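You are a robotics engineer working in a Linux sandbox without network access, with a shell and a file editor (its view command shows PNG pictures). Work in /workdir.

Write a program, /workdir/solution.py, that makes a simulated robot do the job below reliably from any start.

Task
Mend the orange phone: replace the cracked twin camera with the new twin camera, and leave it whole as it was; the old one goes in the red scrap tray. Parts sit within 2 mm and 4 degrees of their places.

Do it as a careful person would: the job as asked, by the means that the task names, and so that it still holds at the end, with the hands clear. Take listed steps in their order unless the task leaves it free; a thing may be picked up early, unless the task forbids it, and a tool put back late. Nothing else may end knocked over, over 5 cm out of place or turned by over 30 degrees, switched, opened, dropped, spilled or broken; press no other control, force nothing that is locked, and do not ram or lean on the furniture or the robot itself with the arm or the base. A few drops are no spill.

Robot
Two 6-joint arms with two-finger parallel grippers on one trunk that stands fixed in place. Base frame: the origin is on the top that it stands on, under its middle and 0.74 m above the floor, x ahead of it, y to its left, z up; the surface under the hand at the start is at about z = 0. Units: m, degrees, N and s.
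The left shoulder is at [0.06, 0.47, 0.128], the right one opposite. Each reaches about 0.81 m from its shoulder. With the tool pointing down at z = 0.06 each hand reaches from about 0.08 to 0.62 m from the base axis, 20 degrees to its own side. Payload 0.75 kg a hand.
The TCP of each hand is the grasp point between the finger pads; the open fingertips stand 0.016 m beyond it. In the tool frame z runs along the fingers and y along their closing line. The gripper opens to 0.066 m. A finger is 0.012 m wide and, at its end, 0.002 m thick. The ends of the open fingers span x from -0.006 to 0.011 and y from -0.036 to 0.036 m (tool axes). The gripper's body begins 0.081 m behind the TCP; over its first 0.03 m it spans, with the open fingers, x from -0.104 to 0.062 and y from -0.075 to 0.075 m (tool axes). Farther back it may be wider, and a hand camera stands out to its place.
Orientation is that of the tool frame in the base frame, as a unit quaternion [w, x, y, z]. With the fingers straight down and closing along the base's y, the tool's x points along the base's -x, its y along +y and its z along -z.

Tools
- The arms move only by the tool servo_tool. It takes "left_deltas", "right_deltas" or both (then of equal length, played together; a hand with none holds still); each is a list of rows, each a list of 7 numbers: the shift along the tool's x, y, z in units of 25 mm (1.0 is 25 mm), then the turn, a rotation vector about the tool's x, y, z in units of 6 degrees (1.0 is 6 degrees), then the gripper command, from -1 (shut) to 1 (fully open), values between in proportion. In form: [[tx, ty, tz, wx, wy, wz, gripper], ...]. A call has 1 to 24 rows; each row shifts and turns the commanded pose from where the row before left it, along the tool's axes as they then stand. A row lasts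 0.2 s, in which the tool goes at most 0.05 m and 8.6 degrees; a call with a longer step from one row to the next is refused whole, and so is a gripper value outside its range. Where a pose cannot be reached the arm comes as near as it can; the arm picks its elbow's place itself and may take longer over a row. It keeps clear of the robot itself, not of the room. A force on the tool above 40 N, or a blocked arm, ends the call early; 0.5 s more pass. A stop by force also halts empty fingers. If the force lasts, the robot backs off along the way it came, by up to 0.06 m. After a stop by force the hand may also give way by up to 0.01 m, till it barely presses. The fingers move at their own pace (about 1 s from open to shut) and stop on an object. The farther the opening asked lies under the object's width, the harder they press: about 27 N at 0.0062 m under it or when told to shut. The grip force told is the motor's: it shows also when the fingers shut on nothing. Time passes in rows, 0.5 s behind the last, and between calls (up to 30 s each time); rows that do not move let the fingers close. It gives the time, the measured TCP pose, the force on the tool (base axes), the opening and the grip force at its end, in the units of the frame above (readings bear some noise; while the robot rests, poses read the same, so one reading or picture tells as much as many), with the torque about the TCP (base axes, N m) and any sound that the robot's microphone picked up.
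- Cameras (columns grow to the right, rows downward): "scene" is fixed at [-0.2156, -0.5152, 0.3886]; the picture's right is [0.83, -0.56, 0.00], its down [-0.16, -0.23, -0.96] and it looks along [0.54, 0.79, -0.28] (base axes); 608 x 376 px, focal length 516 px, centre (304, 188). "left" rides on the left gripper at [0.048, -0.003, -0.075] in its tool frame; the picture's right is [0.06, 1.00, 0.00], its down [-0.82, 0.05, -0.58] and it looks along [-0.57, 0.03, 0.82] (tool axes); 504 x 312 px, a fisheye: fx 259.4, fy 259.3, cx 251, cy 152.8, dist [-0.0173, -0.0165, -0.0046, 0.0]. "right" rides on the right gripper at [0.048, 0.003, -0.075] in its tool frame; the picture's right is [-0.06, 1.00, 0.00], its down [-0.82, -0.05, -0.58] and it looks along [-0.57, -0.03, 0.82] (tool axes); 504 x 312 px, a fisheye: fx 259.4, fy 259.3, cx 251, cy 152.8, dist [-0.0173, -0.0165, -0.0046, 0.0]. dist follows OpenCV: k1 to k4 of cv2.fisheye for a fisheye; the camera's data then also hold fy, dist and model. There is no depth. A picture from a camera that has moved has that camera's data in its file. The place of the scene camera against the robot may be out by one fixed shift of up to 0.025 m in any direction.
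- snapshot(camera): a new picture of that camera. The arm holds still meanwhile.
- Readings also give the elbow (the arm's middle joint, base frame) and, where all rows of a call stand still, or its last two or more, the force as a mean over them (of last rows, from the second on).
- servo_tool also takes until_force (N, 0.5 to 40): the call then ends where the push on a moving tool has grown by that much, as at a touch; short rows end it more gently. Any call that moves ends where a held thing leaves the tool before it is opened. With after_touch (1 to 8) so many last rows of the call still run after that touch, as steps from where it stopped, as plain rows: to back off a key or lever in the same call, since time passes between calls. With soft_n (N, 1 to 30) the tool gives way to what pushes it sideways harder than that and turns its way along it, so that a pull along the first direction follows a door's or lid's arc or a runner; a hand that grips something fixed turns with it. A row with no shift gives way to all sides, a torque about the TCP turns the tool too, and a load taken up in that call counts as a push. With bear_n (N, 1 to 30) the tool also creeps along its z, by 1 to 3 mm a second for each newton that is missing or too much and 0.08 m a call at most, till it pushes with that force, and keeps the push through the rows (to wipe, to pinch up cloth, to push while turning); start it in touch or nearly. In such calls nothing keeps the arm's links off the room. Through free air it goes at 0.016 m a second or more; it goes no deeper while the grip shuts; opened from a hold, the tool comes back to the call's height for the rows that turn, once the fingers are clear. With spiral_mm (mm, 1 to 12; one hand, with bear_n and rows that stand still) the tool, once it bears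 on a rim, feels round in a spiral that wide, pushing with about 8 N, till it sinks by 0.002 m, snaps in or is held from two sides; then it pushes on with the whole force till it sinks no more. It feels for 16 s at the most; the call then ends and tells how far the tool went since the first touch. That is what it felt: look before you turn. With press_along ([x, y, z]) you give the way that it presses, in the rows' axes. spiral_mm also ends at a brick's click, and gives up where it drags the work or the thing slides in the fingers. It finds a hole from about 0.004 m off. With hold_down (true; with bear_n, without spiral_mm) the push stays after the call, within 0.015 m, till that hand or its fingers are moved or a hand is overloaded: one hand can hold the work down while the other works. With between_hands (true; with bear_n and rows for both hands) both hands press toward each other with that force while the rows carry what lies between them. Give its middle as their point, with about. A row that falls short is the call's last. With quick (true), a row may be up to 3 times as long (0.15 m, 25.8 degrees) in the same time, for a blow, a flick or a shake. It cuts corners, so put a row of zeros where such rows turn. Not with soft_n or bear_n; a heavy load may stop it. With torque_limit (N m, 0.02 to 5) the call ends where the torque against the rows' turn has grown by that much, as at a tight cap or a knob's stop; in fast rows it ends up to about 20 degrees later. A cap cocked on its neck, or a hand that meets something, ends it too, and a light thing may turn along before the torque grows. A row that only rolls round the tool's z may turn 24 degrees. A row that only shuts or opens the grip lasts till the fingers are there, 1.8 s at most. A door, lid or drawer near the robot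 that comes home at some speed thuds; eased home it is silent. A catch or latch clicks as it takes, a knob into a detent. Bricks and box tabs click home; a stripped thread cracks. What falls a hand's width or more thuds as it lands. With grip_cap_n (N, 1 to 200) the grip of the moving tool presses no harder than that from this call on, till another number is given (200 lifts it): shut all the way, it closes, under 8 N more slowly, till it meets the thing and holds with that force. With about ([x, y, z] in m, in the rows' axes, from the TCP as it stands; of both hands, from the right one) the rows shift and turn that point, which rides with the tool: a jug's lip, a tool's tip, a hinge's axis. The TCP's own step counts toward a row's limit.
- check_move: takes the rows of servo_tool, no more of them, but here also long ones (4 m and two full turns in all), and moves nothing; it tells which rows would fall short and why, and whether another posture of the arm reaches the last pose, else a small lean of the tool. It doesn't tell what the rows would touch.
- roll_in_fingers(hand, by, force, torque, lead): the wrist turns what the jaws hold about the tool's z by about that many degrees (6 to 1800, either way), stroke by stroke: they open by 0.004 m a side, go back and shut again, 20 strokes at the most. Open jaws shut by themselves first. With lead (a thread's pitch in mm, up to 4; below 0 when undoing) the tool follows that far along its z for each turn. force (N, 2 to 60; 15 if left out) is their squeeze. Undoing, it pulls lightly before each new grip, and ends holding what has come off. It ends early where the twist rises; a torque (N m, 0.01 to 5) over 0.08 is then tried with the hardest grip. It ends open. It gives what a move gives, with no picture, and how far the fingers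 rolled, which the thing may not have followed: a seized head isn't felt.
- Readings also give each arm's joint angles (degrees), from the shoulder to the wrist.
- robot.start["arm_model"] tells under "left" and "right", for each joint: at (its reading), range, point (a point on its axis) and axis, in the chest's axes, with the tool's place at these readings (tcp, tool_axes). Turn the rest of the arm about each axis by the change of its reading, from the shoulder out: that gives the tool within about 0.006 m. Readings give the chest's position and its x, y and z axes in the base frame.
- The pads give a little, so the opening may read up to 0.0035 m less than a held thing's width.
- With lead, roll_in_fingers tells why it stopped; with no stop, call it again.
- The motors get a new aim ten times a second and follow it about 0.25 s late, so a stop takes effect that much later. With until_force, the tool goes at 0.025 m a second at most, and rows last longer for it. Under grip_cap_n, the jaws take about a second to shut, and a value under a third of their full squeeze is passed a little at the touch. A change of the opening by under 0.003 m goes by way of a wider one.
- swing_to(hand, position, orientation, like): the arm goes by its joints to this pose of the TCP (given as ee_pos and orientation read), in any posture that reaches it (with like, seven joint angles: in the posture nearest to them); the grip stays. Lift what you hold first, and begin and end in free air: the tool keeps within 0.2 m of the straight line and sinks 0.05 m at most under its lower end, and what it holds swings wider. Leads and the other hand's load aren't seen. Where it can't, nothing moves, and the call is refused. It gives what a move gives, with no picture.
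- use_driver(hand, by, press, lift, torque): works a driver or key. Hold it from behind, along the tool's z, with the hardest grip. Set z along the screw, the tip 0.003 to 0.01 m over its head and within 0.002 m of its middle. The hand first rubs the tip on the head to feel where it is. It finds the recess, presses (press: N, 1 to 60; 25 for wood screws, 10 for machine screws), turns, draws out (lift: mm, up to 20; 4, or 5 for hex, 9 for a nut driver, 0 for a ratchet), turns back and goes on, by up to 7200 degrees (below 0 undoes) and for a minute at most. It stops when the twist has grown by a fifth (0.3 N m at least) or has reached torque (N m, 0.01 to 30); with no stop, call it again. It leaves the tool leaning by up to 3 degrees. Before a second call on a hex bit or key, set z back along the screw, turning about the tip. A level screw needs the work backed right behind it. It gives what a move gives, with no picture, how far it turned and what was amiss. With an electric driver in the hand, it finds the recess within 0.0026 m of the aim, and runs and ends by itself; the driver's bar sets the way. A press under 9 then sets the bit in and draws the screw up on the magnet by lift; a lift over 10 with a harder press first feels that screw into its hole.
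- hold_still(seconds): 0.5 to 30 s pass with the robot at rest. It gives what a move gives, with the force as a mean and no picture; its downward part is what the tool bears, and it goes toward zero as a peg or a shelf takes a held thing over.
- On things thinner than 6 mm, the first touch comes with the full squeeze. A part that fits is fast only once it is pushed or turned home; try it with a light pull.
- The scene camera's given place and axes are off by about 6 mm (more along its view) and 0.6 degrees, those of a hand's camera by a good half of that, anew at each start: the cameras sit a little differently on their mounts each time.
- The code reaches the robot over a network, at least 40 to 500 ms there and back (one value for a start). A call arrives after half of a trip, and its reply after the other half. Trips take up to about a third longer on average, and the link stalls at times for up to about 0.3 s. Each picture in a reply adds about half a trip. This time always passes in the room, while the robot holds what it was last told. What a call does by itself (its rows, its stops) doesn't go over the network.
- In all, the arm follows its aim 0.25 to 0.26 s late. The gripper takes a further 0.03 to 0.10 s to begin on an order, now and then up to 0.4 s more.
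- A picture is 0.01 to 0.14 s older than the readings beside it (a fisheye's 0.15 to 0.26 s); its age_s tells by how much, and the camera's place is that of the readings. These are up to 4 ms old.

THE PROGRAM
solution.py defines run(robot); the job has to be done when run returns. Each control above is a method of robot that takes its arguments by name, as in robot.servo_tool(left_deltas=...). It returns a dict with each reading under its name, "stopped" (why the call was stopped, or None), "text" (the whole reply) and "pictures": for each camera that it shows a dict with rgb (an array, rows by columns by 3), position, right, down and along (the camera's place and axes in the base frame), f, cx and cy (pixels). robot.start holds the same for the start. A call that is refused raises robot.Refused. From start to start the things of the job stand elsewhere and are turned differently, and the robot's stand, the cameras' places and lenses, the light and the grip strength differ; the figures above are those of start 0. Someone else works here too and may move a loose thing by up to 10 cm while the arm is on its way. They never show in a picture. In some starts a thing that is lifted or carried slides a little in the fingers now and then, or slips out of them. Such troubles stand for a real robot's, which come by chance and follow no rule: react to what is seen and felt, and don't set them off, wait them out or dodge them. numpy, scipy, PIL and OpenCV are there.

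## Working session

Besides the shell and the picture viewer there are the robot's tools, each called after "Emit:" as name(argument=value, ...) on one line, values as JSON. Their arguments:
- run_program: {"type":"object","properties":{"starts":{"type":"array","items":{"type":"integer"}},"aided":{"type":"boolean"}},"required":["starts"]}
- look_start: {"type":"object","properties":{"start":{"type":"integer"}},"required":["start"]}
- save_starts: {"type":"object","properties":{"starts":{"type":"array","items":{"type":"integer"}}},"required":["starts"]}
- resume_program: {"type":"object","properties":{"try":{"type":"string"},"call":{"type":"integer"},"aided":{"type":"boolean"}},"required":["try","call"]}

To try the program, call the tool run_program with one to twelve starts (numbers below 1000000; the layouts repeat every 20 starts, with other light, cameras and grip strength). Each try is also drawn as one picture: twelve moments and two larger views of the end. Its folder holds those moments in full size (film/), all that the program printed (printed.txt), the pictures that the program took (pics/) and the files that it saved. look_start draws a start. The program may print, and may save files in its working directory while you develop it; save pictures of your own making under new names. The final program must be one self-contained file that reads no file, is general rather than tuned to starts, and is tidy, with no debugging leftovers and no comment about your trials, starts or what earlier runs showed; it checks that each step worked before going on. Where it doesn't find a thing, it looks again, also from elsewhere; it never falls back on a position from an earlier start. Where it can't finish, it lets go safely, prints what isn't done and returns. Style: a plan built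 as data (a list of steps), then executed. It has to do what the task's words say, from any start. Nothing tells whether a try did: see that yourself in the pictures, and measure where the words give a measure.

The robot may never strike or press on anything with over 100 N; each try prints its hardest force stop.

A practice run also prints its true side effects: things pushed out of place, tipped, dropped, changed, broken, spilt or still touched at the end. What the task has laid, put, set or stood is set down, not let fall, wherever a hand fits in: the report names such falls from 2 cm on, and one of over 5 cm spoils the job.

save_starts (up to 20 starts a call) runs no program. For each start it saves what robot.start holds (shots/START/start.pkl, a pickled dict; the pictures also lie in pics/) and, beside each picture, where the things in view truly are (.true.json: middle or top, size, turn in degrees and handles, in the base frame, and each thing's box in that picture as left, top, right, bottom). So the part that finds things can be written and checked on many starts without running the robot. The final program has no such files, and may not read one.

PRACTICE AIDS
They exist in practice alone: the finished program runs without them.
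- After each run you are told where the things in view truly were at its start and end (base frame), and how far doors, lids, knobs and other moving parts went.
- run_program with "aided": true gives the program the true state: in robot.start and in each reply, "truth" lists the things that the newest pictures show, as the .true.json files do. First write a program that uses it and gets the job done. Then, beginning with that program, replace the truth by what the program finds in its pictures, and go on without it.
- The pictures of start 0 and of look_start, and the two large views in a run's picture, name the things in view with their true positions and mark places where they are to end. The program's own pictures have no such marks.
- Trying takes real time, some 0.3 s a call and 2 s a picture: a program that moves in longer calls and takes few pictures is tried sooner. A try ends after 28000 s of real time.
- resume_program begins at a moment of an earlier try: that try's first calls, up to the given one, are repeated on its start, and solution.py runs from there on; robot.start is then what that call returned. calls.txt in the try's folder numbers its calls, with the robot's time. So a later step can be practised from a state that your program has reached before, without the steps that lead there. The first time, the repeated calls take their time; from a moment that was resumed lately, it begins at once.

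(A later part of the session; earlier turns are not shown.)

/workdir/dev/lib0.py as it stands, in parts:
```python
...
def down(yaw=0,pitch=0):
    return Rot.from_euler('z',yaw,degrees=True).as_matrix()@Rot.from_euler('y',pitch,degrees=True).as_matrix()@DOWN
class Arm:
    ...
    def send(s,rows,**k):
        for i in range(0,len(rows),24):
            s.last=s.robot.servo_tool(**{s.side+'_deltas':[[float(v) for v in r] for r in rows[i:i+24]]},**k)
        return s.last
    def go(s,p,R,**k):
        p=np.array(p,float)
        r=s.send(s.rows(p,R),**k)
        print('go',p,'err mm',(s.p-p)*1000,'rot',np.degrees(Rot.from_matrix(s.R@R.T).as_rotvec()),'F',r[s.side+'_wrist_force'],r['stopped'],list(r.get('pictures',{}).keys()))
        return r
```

View /workdir/dev/a.png

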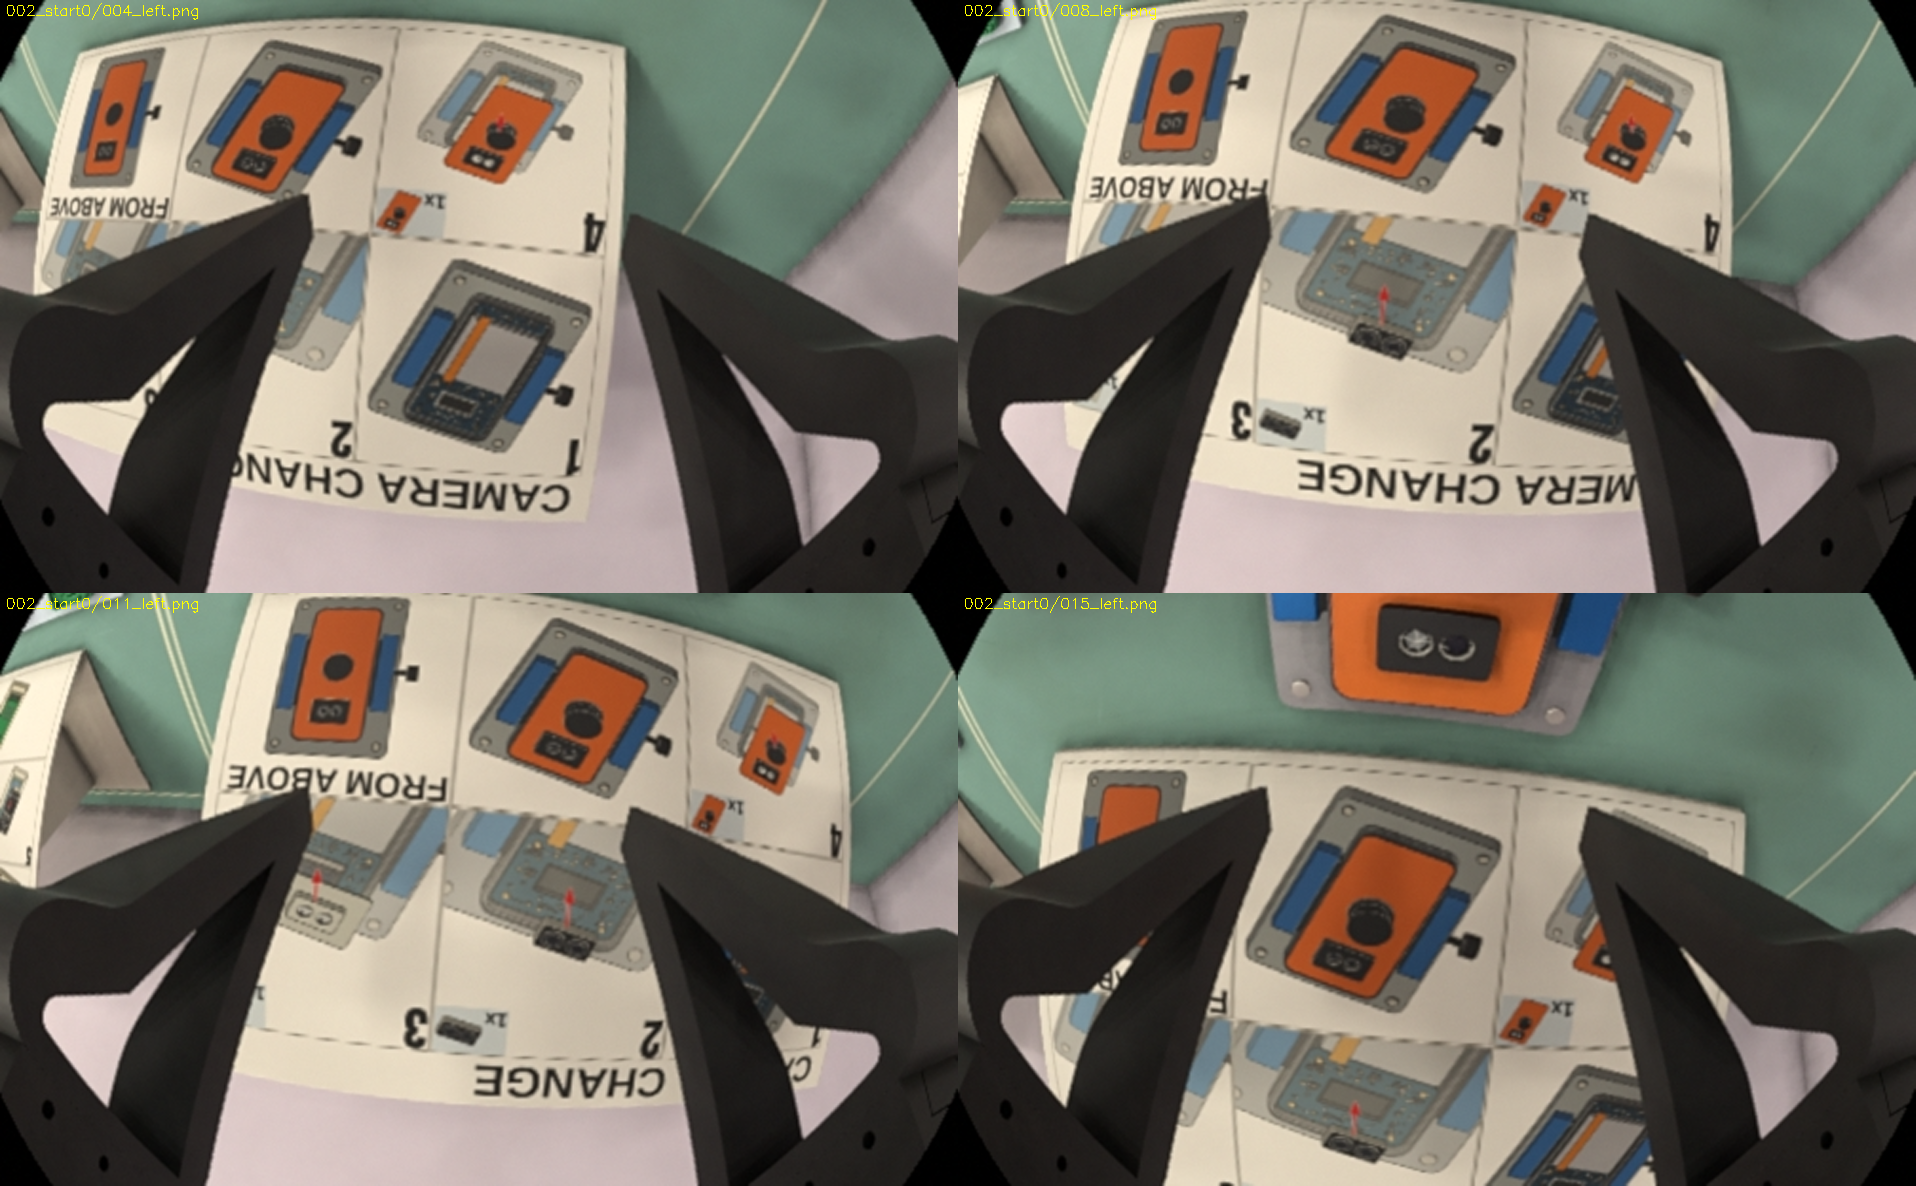

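View /workdir/dev/b.png

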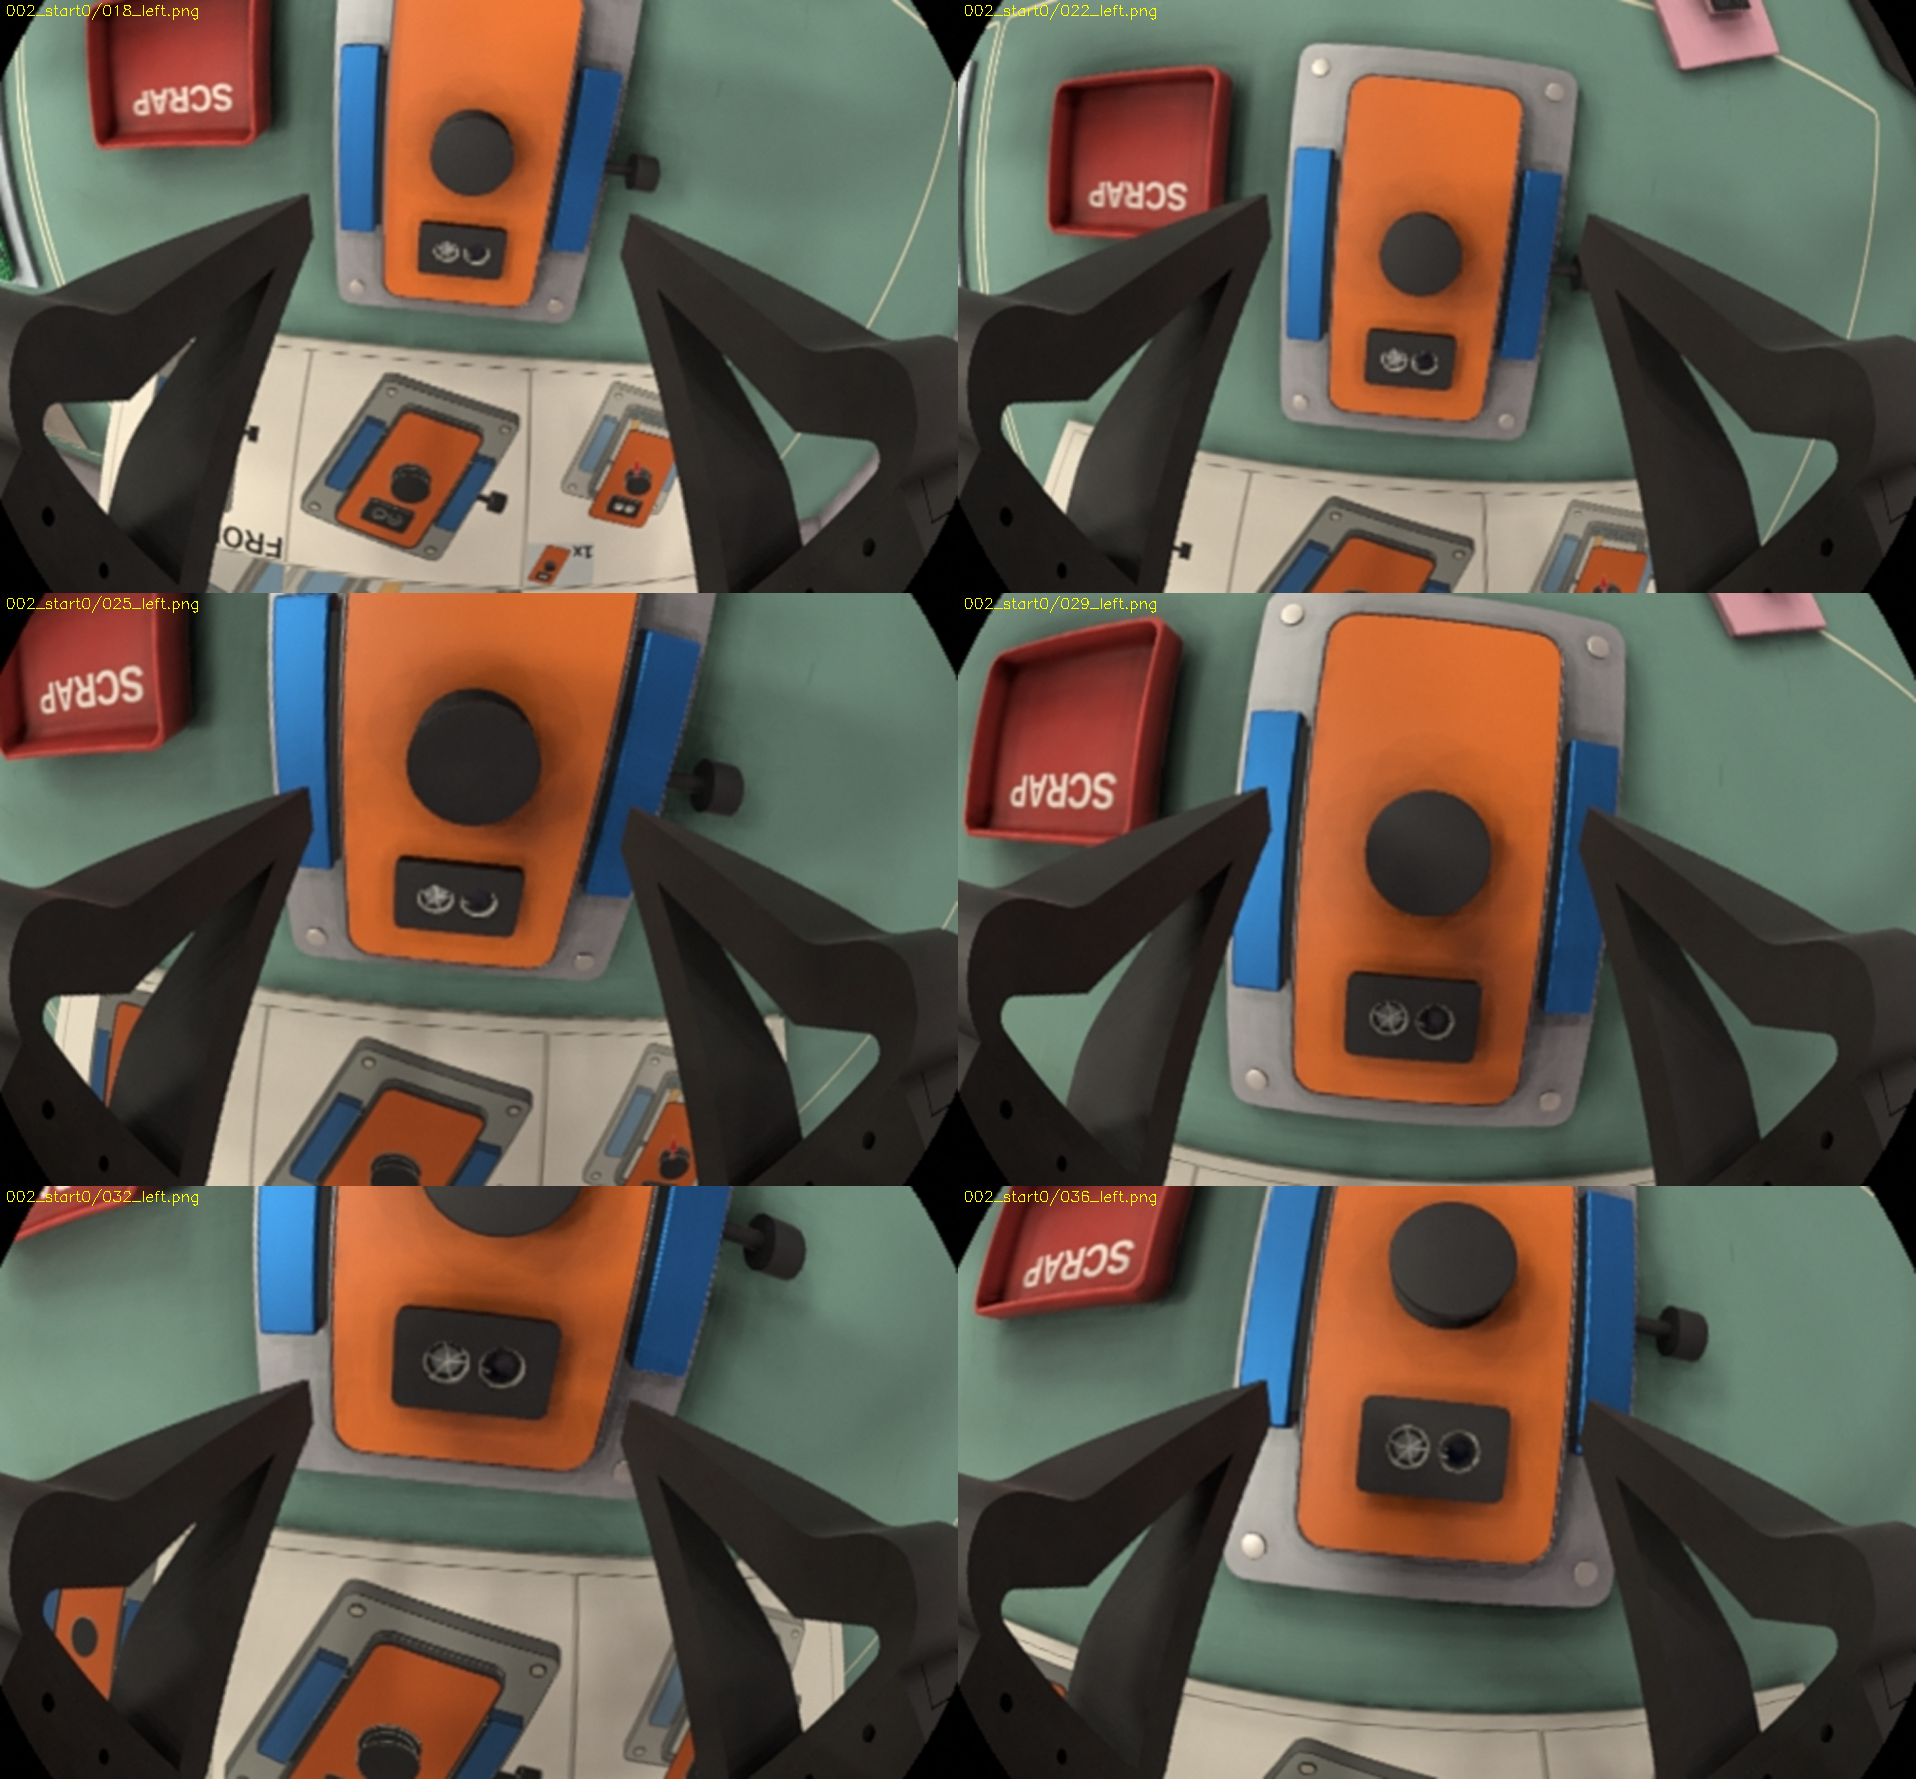

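View /workdir/dev/c.png

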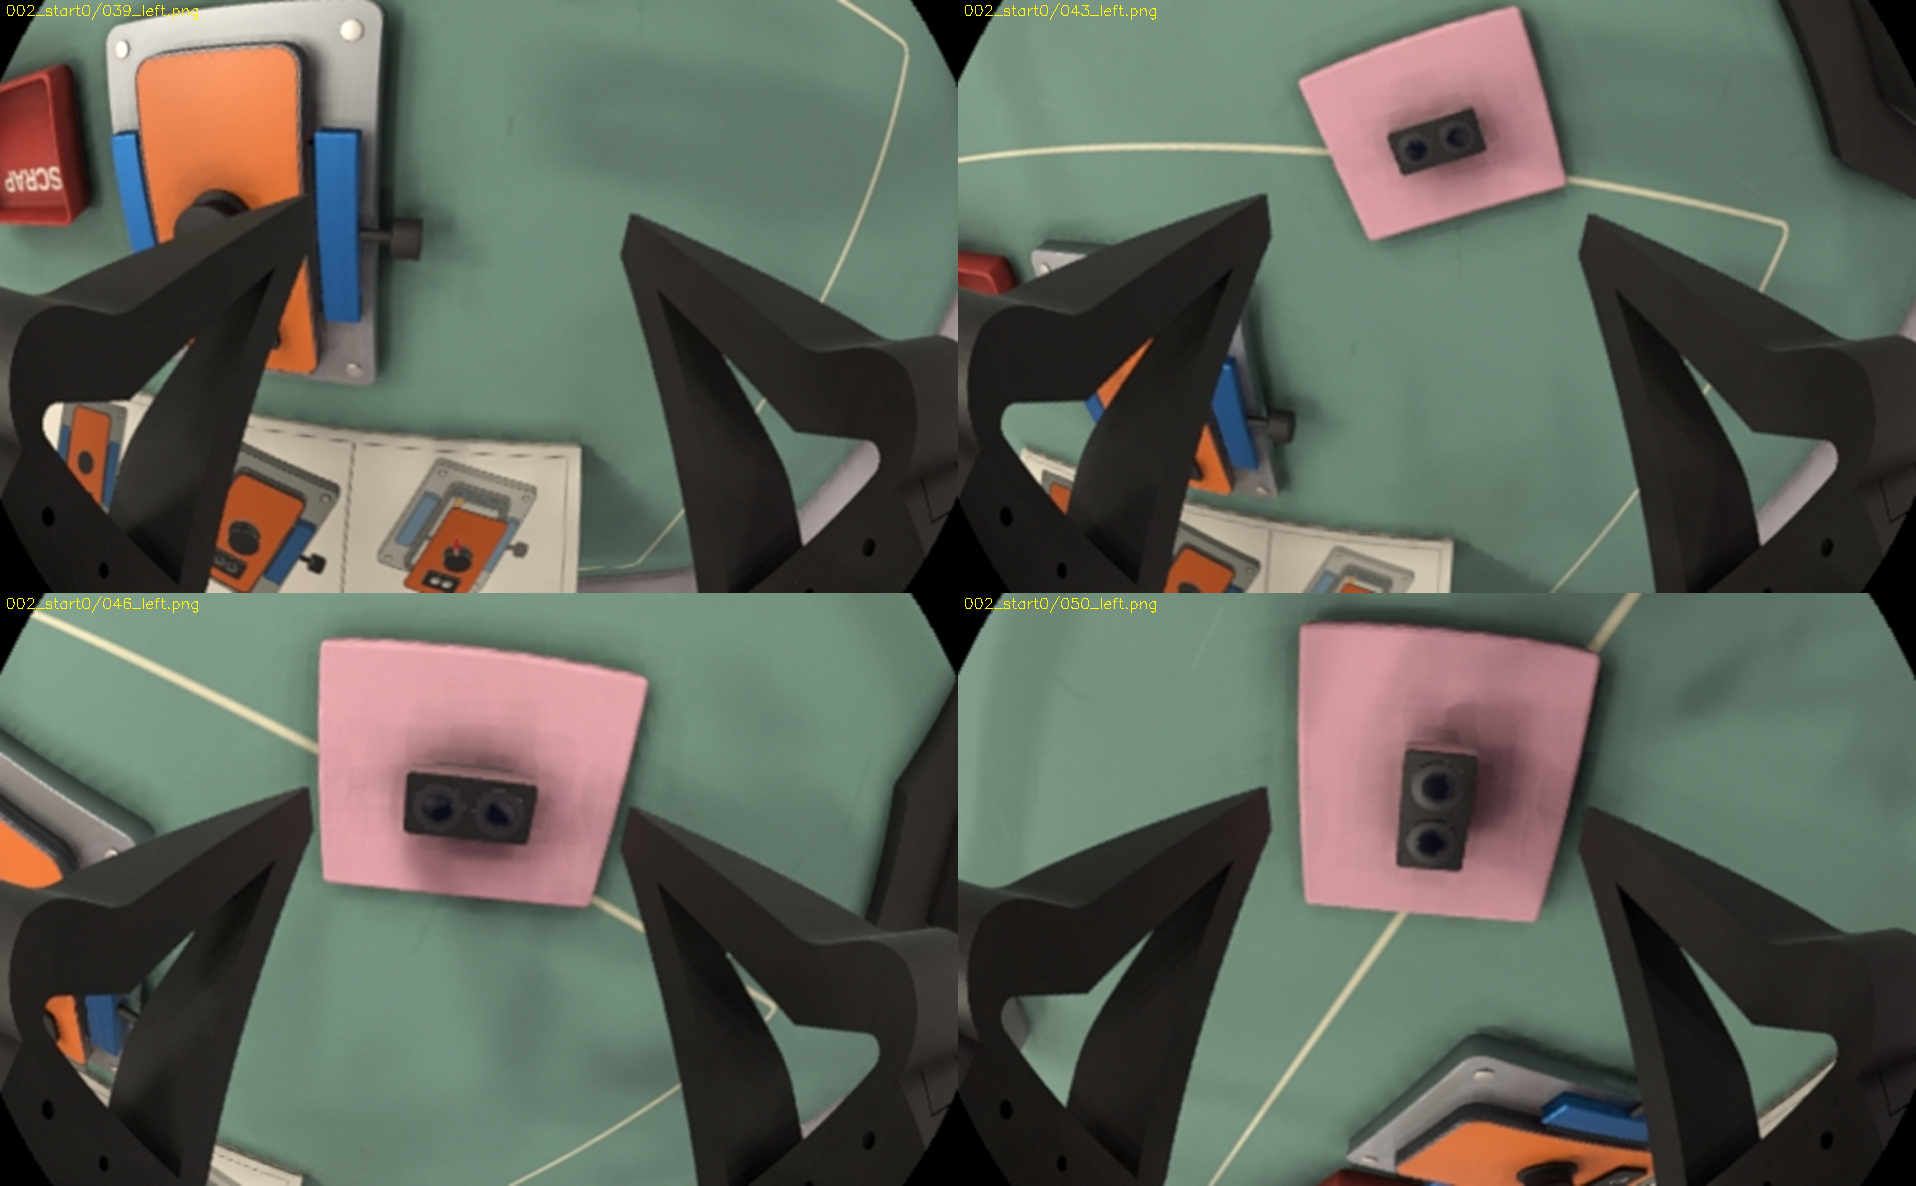

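```bash
cd /workdir; cat > dev/geo.py <<'E'
import numpy as np, cv2, json, pickle
from scipy.spatial.transform import Rotation as Rot
from scipy.optimize import least_squares
np.set_printoptions(precision=4, suppress=True, linewidth=200)
def loadpic(path):
    d=json.load(open(path.replace('.png','.json')))
    d['rgb']=cv2.imread(path)[...,::-1].copy()
    return d
def campose(d):
    R=np.array([d['right'],d['down'],d['along']]).T
    u,_,v=np.linalg.svd(R); T=np.eye(4); T[:3,:3]=u@v; T[:3,3]=d['position']; return T
def proj(d,T,P):
    Q=(np.asarray(P)-T[:3,3])@T[:3,:3]
    if d.get('model')=='fisheye':
        r=np.hypot(Q[...,0],Q[...,1])+1e-12; th=np.arctan2(r,Q[...,2]); k=d['dist']; t2=th*th
        td=th*(1+t2*(k[0]+t2*(k[1]+t2*(k[2]+t2*k[3]))))
        return np.stack([d['cx']+d['f']*td*Q[...,0]/r,d['cy']+d['fy']*td*Q[...,1]/r],-1)
    return np.stack([d['cx']+d['f']*Q[...,0]/Q[...,2],d['cy']+d['f']*Q[...,1]/Q[...,2]],-1)
def rays(d,uv):
    uv=np.asarray(uv,float)
    x=(uv[...,0]-d['cx'])/d['f']; y=(uv[...,1]-d['cy'])/d.get('fy',d['f'])
    if d.get('model')=='fisheye':
        td=np.hypot(x,y)+1e-12; th=td.copy(); k=d['dist']
        for _ in range(8):
            t2=th*th; th=td/(1+t2*(k[0]+t2*(k[1]+t2*(k[2]+t2*k[3]))))
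        return np.stack([np.sin(th)*x/td,np.sin(th)*y/td,np.cos(th)],-1)
    v=np.stack([x,y,np.ones_like(x)],-1); return v/np.linalg.norm(v,axis=-1,keepdims=True)
def onplane(d,T,uv,z):
    r=rays(d,uv)@T[:3,:3].T; return T[:3,3]+r*((z-T[2,3])/r[...,2])[...,None]
def se3(x):
    T=np.eye(4); T[:3,:3]=Rot.from_rotvec(x[3:6]).as_matrix(); T[:3,3]=x[:3]; return T
def ortho(d,T,c,half,z,res,grid=0.01):
    xs=np.arange(half[0],-half[0],-res)+c[0]; ys=np.arange(half[1],-half[1],-res)+c[1]
    X,Y=np.meshgrid(xs,ys,indexing='ij'); P=np.stack([X,Y,np.full_like(X,z)],-1)
    uv=proj(d,T,P).astype(np.float32)
    im=cv2.remap(d['rgb'],uv[...,0],uv[...,1],cv2.INTER_CUBIC)[...,::-1].copy()
    if grid:
        for gx in np.arange(-int(half[0]/grid),int(half[0]/grid)+1)*grid:
            for gy in np.arange(-int(half[1]/grid),int(half[1]/grid)+1)*grid:
                cv2.circle(im,(int(round((half[1]-gy)/res)),int(round((half[0]-gx)/res))),1 if abs(gx)+abs(gy)>1e-9 else 3,(0,255,255),-1)
    return im
E
python3 - <<'E'
import sys; sys.path.insert(0,'dev')
from geo import *
log=pickle.load(open('runs/002_start0/log.pkl','rb'))
print(log[7]['truth'])
ims=[]
for n in ['018','022','025','029','032','036','039','043']:
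    d=loadpic(f'runs/002_start0/pics/{n}_left.png'); T=campose(d)
    ims.append(ortho(d,T,[0.35,0.1],[0.12,0.09],0.025,0.0004))
cv2.imwrite('dev/a.png',np.vstack([np.hstack(ims[:4]),np.hstack(ims[4:])]))
E
```

```text
[{'name': 'new twin camera', 'centre': [0.19, 0.245, 0.019], 'size': [0.03, 0.016, 0.008], 'yaw': -65.0, 'tilt': 0, 'foot_top_z': [0.015, 0.023]}, {'name': 'camera bracket', 'centre': [0.397, 0.1, 0.024], 'size': [0.062, 0.048, 0.006], 'yaw': -90.0, 'tilt': 0, 'foot_top_z': [0.021, 0.027]}, {'name': 'orange phone cover', 'centre': [0.35, 0.1, 0.031], 'size': [0.074, 0.156, 0.018], 'yaw': -90.0, 'tilt': 0, 'foot_top_z': [0.023, 0.04]}, {'name': 'cracked twin camera', 'centre': [0.397, 0.1, 0.022], 'size': [0.03, 0.016, 0.008], 'yaw': -90.0, 'tilt': 0, 'foot_top_z': [0.018, 0.026]}, {'name': 'scrap', 'top': [0.31, -0.055, 0.004], 'size': [0.104, 0.079], 'yaw': -90.0}, {'name': 'red scrap tray', 'centre': [0.31, -0.055, 0.011], 'size': [0.11, 0.085, 0.022], 'yaw': -90.0, 'tilt': 0, 'foot_top_z': [0.0, 0.022]}, {'name': 'camera leaflet', 'centre': [0.576, 0.083, 0.133], 'size': [0.42, 0.193, 0.265], 'yaw': -89.0, 'tilt': 0, 'foot_top_z': [0.0, 0.265]}, {'name': 'camera rest', 'centre': [0.19, 0.245, 0.008], 'size': [0.08, 0.07, 0.015], 'yaw': -65.0, 'tilt': 0, 'foot_top_z': [0.0, 0.015]}, {'name': 'rubber keypad', 'centre': [0.27, -0.288, 0.017], 'size': [0.044, 0.046, 0.003], 'yaw': -90.0, 'tilt': 0, 'foot_top_z': [0.015, 0.018]}, {'name': 'front shell', 'centre': [0.395, -0.288, 0.019], 'size': [0.054, 0.126, 0.008], 'yaw': -90.0, 'tilt': 0, 'foot_top_z': [0.015, 0.024]}, {'name': 'front parts board', 'centre': [0.35, -0.335, 0.008], 'size': [0.19, 0.24, 0.015], 'yaw': -90.0, 'tilt': 0, 'foot_top_z': [0.0, 0.015]}, {'name': 'small display', 'centre': [0.27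, -0.382, 0.017], 'size': [0.04, 0.05, 0.003], 'yaw': -90.0, 'tilt': 0, 'foot_top_z': [0.015, 0.018]}, {'name': 'logic board', 'centre': [0.395, -0.382, 0.017], 'size': [0.049, 0.121, 0.005], 'yaw': -90.0, 'tilt': 0, 'foot_top_z': [0.015, 0.02]}, {'name': 'keypad phone leaflet', 'centre': [0.609, -0.52, 0.133], 'size': [0.42, 0.193, 0.265], 'yaw': -90.0, 'tilt': 0, 'foot_top_z': [0.0, 0.265]}]
```

View /workdir/dev/a.png

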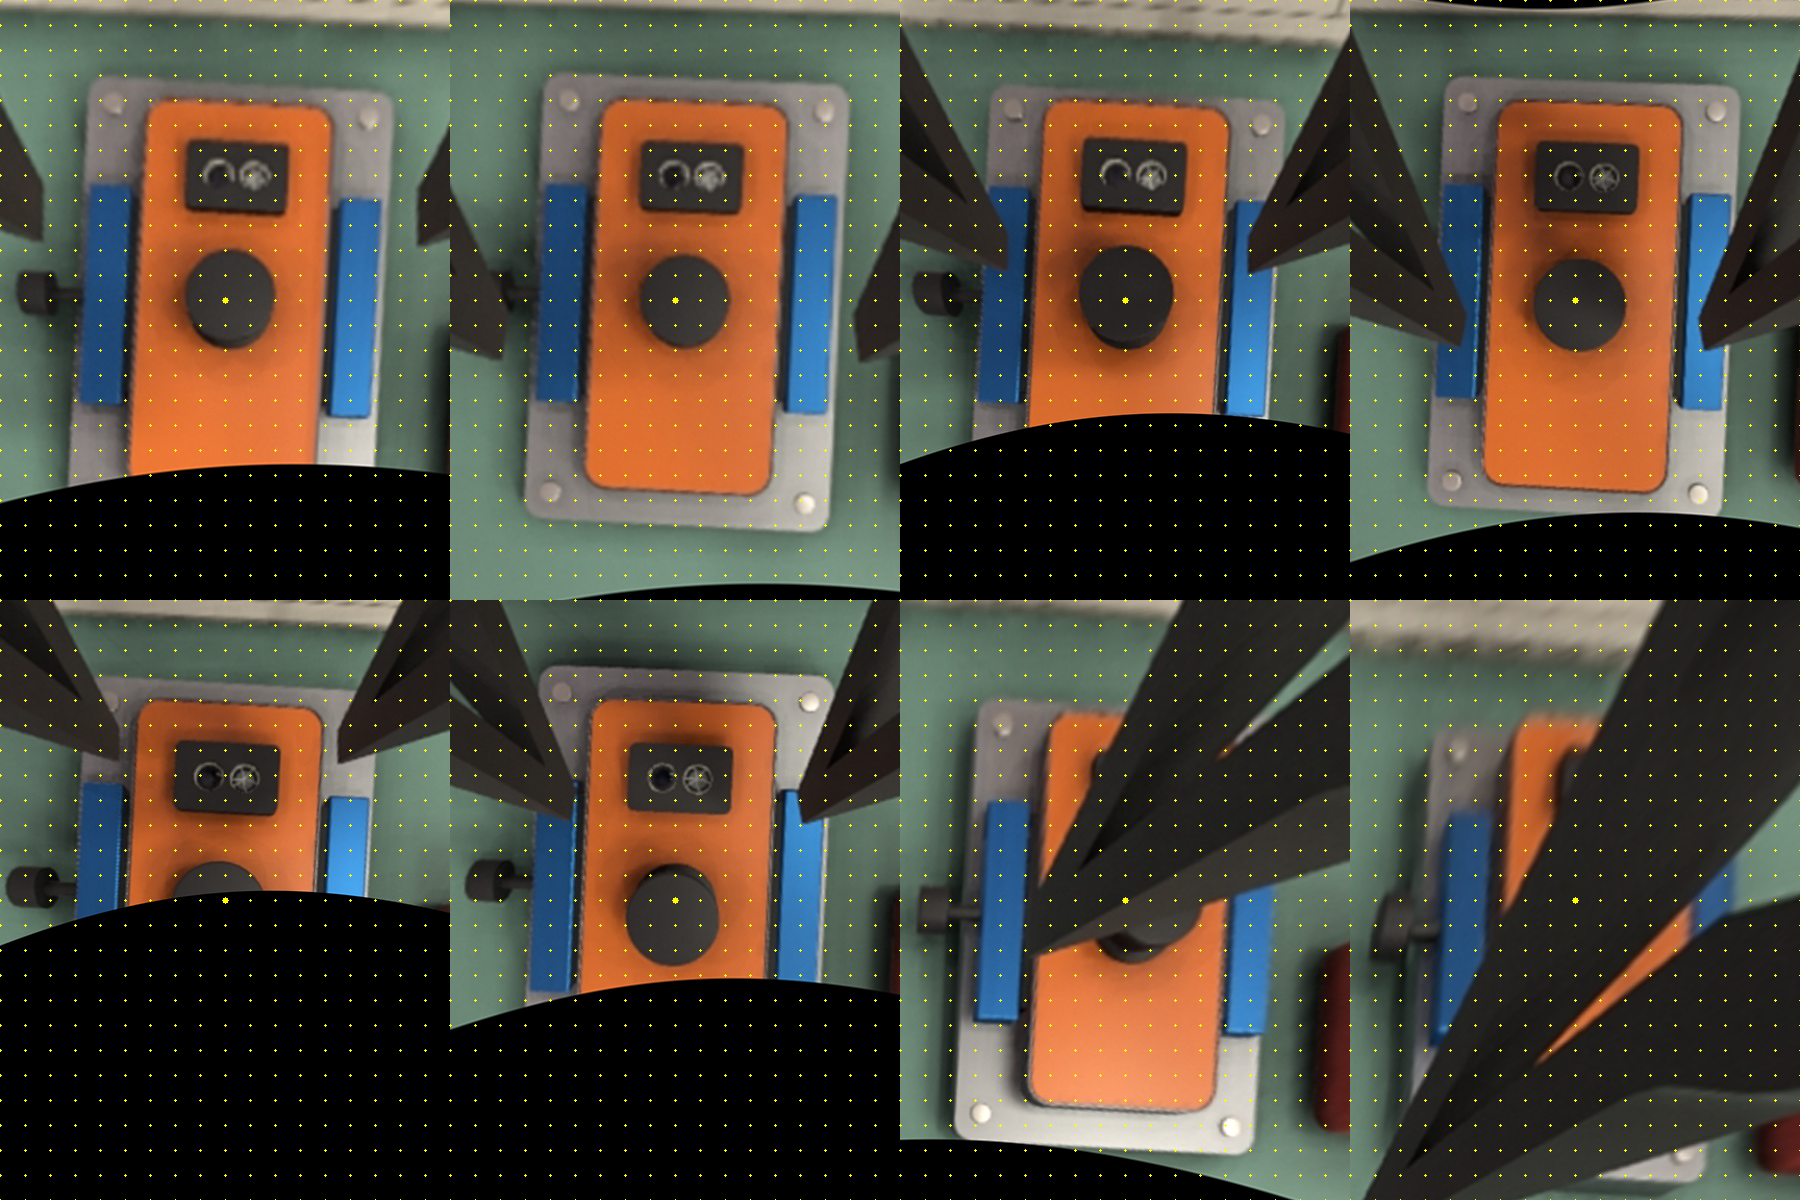

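```bash
cd /workdir; cat >> dev/lib0.py <<'E'
    def at(s,p,R,n=3,tol=0.0006):
        for i in range(n):
            r=s.go(p,R)
            if np.linalg.norm(s.p-p)<tol: break
        return r
    def grip(s,g,n=2,**k):
        s.g=g
        r=s.send([[0,0,0,0,0,0,g]]*n,**k)
        print('grip',g,r[s.side+'_width'],r[s.side+'_finger_force'],r['text'].split('time_s')[0])
        return r
LOG=[]
def snap(robot,a,tag=''):
    r=robot.snapshot(camera='left'); r['tag']=tag; r['read']={k:v for k,v in a.last.items() if k not in('pictures','truth')}; LOG.append(r)
    print('snap',len(LOG)-1,tag,[(t['name'],t['centre'],t['yaw'],t['tilt']) for t in r.get('truth',[]) if 'centre' in t and ('twin' in t['name'] or 'cover' in t['name'] or 'bracket' in t['name'])])
    pickle.dump(LOG,open('log.pkl','wb'))
    return r
E
cat dev/lib0.py > solution.py; cat >> solution.py <<'E'
def run(robot):
    a=Arm(robot,'left'); b=Arm(robot,'right')
    b.go([0.25,-0.35,0.25],down())
    a.at([0.35,0.1,0.12],down(2))
    snap(robot,a)
    # side views of the knob
    a.at([0.27,0.1,0.06],down(2,-40)); snap(robot,a)
    a.at([0.35,0.1,0.09],down(2))
    a.at([0.351,0.102,0.06],down(2)); snap(robot,a)
    a.at([0.351,0.102,0.045],down(2)); snap(robot,a)
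    a.grip(-1); snap(robot,a)
    for z in [0.05,0.056,0.065,0.08]:
        r=a.go([0.351,0.102,z],down(2)); print(r['text'].split('time_s')[0]); snap(robot,a)
    a.at([0.35,0.28,0.08],down(2)); snap(robot,a)
    a.at([0.35,0.28,0.03],down(2)); snap(robot,a)
    for i in range(4):
        r=a.send([[0,0,0.12,0,0,0,-1]]*2); print(a.p,r['left_wrist_force'],r['text'].split('time_s')[0])
    snap(robot,a)
    a.grip(1); snap(robot,a)
    a.at([0.35,0.28,0.1],down(2)); snap(robot,a)
    for p,R in [([0.35,0.1,0.12],down(2,15)),([0.37,0.1,0.07],down(2,10)),([0.39,0.1,0.05],down(2,0)),([0.36,0.1,0.05],down(2,-30)),([0.39,0.1,0.06],down(-88,0)),([0.39,0.12,0.05],down(-88,0))]:
        a.at(p,R,2); snap(robot,a)
E
```

```text
(no output)
```

Emit:
run_program(starts=[0], aided=true)

```text
start 0: the program ran to its end; ended at 65 s after 65 calls; force stops 0; side effects: none; picture: runs/003_start0/film.png
truly, at the start (base frame, m): new twin camera middle [0.19, 0.245, 0.019], turned -65.0 degrees; orange phone cover middle [0.35, 0.1, 0.031], turned -90.0 degrees; cracked twin camera middle [0.397, 0.1, 0.022], turned -90.0 degrees; scrap top [0.31, -0.055, 0.004], turned -90.0 degrees; red scrap tray middle [0.31, -0.055, 0.011], turned -90.0 degrees; camera leaflet middle [0.576, 0.083, 0.133], turned -89.0 degrees; camera rest middle [0.19, 0.245, 0.008], turned -65.0 degrees; front shell middle [0.395, -0.288, 0.019], turned -90.0 degrees; rubber keypad middle [0.27, -0.288, 0.017], turned -90.0 degrees; front parts board middle [0.35, -0.335, 0.008], turned -90.0 degrees; logic board middle [0.395, -0.382, 0.017], turned -90.0 degrees; small display middle [0.27, -0.382, 0.017], turned -90.0 degrees
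truly, at the end (base frame, m): new twin camera middle [0.19, 0.245, 0.019], turned -65.0 degrees; camera bracket middle [0.397, 0.1, 0.025], turned -90.0 degrees; orange phone cover middle [0.347, 0.293, 0.009], turned -91.0 degrees; cracked twin camera middle [0.397, 0.1, 0.022], turned -90.0 degrees; scrap top [0.31, -0.055, 0.004], turned -90.0 degrees; camera leaflet middle [0.576, 0.083, 0.133], turned -89.0 degrees; red scrap tray middle [0.31, -0.055, 0.011], turned -90.0 degrees; small display middle [0.27, -0.382, 0.017], turned -90.0 degrees; camera rest middle [0.19, 0.245, 0.008], turned -65.0 degrees; rubber keypad middle [0.27, -0.288, 0.017], turned -90.0 degrees; front parts board middle [0.35, -0.335, 0.008], turned -90.0 degrees; logic board middle [0.395, -0.382, 0.017], turned -90.0 degrees; front shell middle [0.395, -0.288, 0.019], turned -90.0 degrees; slim battery middle [0.27, -0.647, 0.018], turned -90.0 degrees; keypad phone leaflet middle [0.609, -0.52, 0.133], turned -90.0 degrees; rear parts board middle [0.35, -0.705, 0.008], turned -90.0 degrees
6, -5.7] None []
go [0.35 0.1  0.12] err mm [-1.4 -0.9  0.2] rot [0.0559 0.0615 0.1891] F [-13.4, 15.7, -5.5] None []
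snap 14  [('new twin camera', [0.19, 0.245, 0.019], -65.0, 0), ('camera bracket', [0.397, 0.1, 0.025], -90.0, 0), ('orange phone cover', [0.347, 0.293, 0.009], -91.0, 0), ('cracked twin camera', [0.397, 0.1, 0.022], -90.0, 0)]
go [0.37 0.1  0.07] err mm [-1.6 -4.5  5.2] rot [-0.5368  0.089  -0.2277] F [2.4, -3.4, 6.1] None []
go [0.37 0.1  0.07] err mm [ 0.4 -0.8  0. ] rot [ 0.0459 -0.015  -0.1633] F [1.3, -3.5, 5.5] None []
snap 15  [('new twin camera', [0.19, 0.245, 0.019], -65.0, 0), ('camera bracket', [0.397, 0.1, 0.025], -90.0, 0), ('orange phone cover', [0.347, 0.293, 0.009], -91.0, 0), ('cracked twin camera', [0.397, 0.1, 0.022], -90.0, 0)]
go [0.39 0.1  0.05] err mm [ 0.3  2.9 -7.4] rot [0.6673 1.1575 0.0624] F [8.0, -7.4, 3.0] None []
go [0.39 0.1  0.05] err mm [ 0.6  2.1 -8.8] rot [0.9104 0.3597 0.0624] F [12.1, -14.0, -0.5] None []
snap 16  [('new twin camera', [0.19, 0.245, 0.019], -65.0, 0), ('camera bracket', [0.397, 0.1, 0.025], -90.0, 0), ('orange phone cover', [0.347, 0.293, 0.009], -91.0, 0), ('cracked twin camera', [0.397, 0.1, 0.022], -90.0, 0)]
go [0.36 0.1  0.05] err mm [-0.1  0.1 -2.3] rot [ 0.2377 -0.2648  0.6728] F [8.2, -15.2, -4.2] None []
go [0.36 0.1  0.05] err mm [-1.1 -0.5 -0.1] rot [ 0.1429 -0.2665 -0.3017] F [5.8, -14.8, -3.5] None []
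snap 17  [('new twin camera', [0.19, 0.245, 0.019], -65.0, 0), ('camera bracket', [0.397, 0.1, 0.025], -92.0, 0), ('orange phone cover', [0.347, 0.293, 0.009], -91.0, 0), ('cracked twin camera', [0.397, 0.1, 0.022], -90.0, 0)]
go [0.39 0.1  0.06] err mm [-0.5 -1.3 12.9] rot [-1.609  -0.6764 -0.3793] F [-13.5, 14.0, -2.4] None []
go [0.39 0.1  0.06] err mm [-0.4  0.   0.2] rot [-0.2445  0.0768 -0.2172] F [-12.9, 14.5, -2.6] None []
snap 18  [('new twin camera', [0.19, 0.245, 0.019], -65.0, 0), ('camera bracket', [0.397, 0.1, 0.025], -92.0, 0), ('orange phone cover', [0.347, 0.293, 0.009], -91.0, 0), ('cracked twin camera', [0.397, 0.1, 0.022], -90.0, 0)]
go [0.39 0.12 0.05] err mm [ -0.6  -0.2 -12.4] rot [1.6003 1.1623 0.2688] F [12.5, -13.4, -1.3] None []
go [0.39 0.12 0.05] err mm [ 0.7  1.2 -3.5] rot [0.3212 0.1677 0.1068] F [14.6, -14.8, -1.2] None []
snap 19  [('new twin camera', [0.19, 0.245, 0.019], -65.0, 0), ('camera bracket', [0.397, 0.1, 0.025], -90.0, 0), ('orange phone cover', [0.347, 0.293, 0.009], -91.0, 0), ('cracked twin camera', [0.397, 0.1, 0.022], -90.0, 0)]
```

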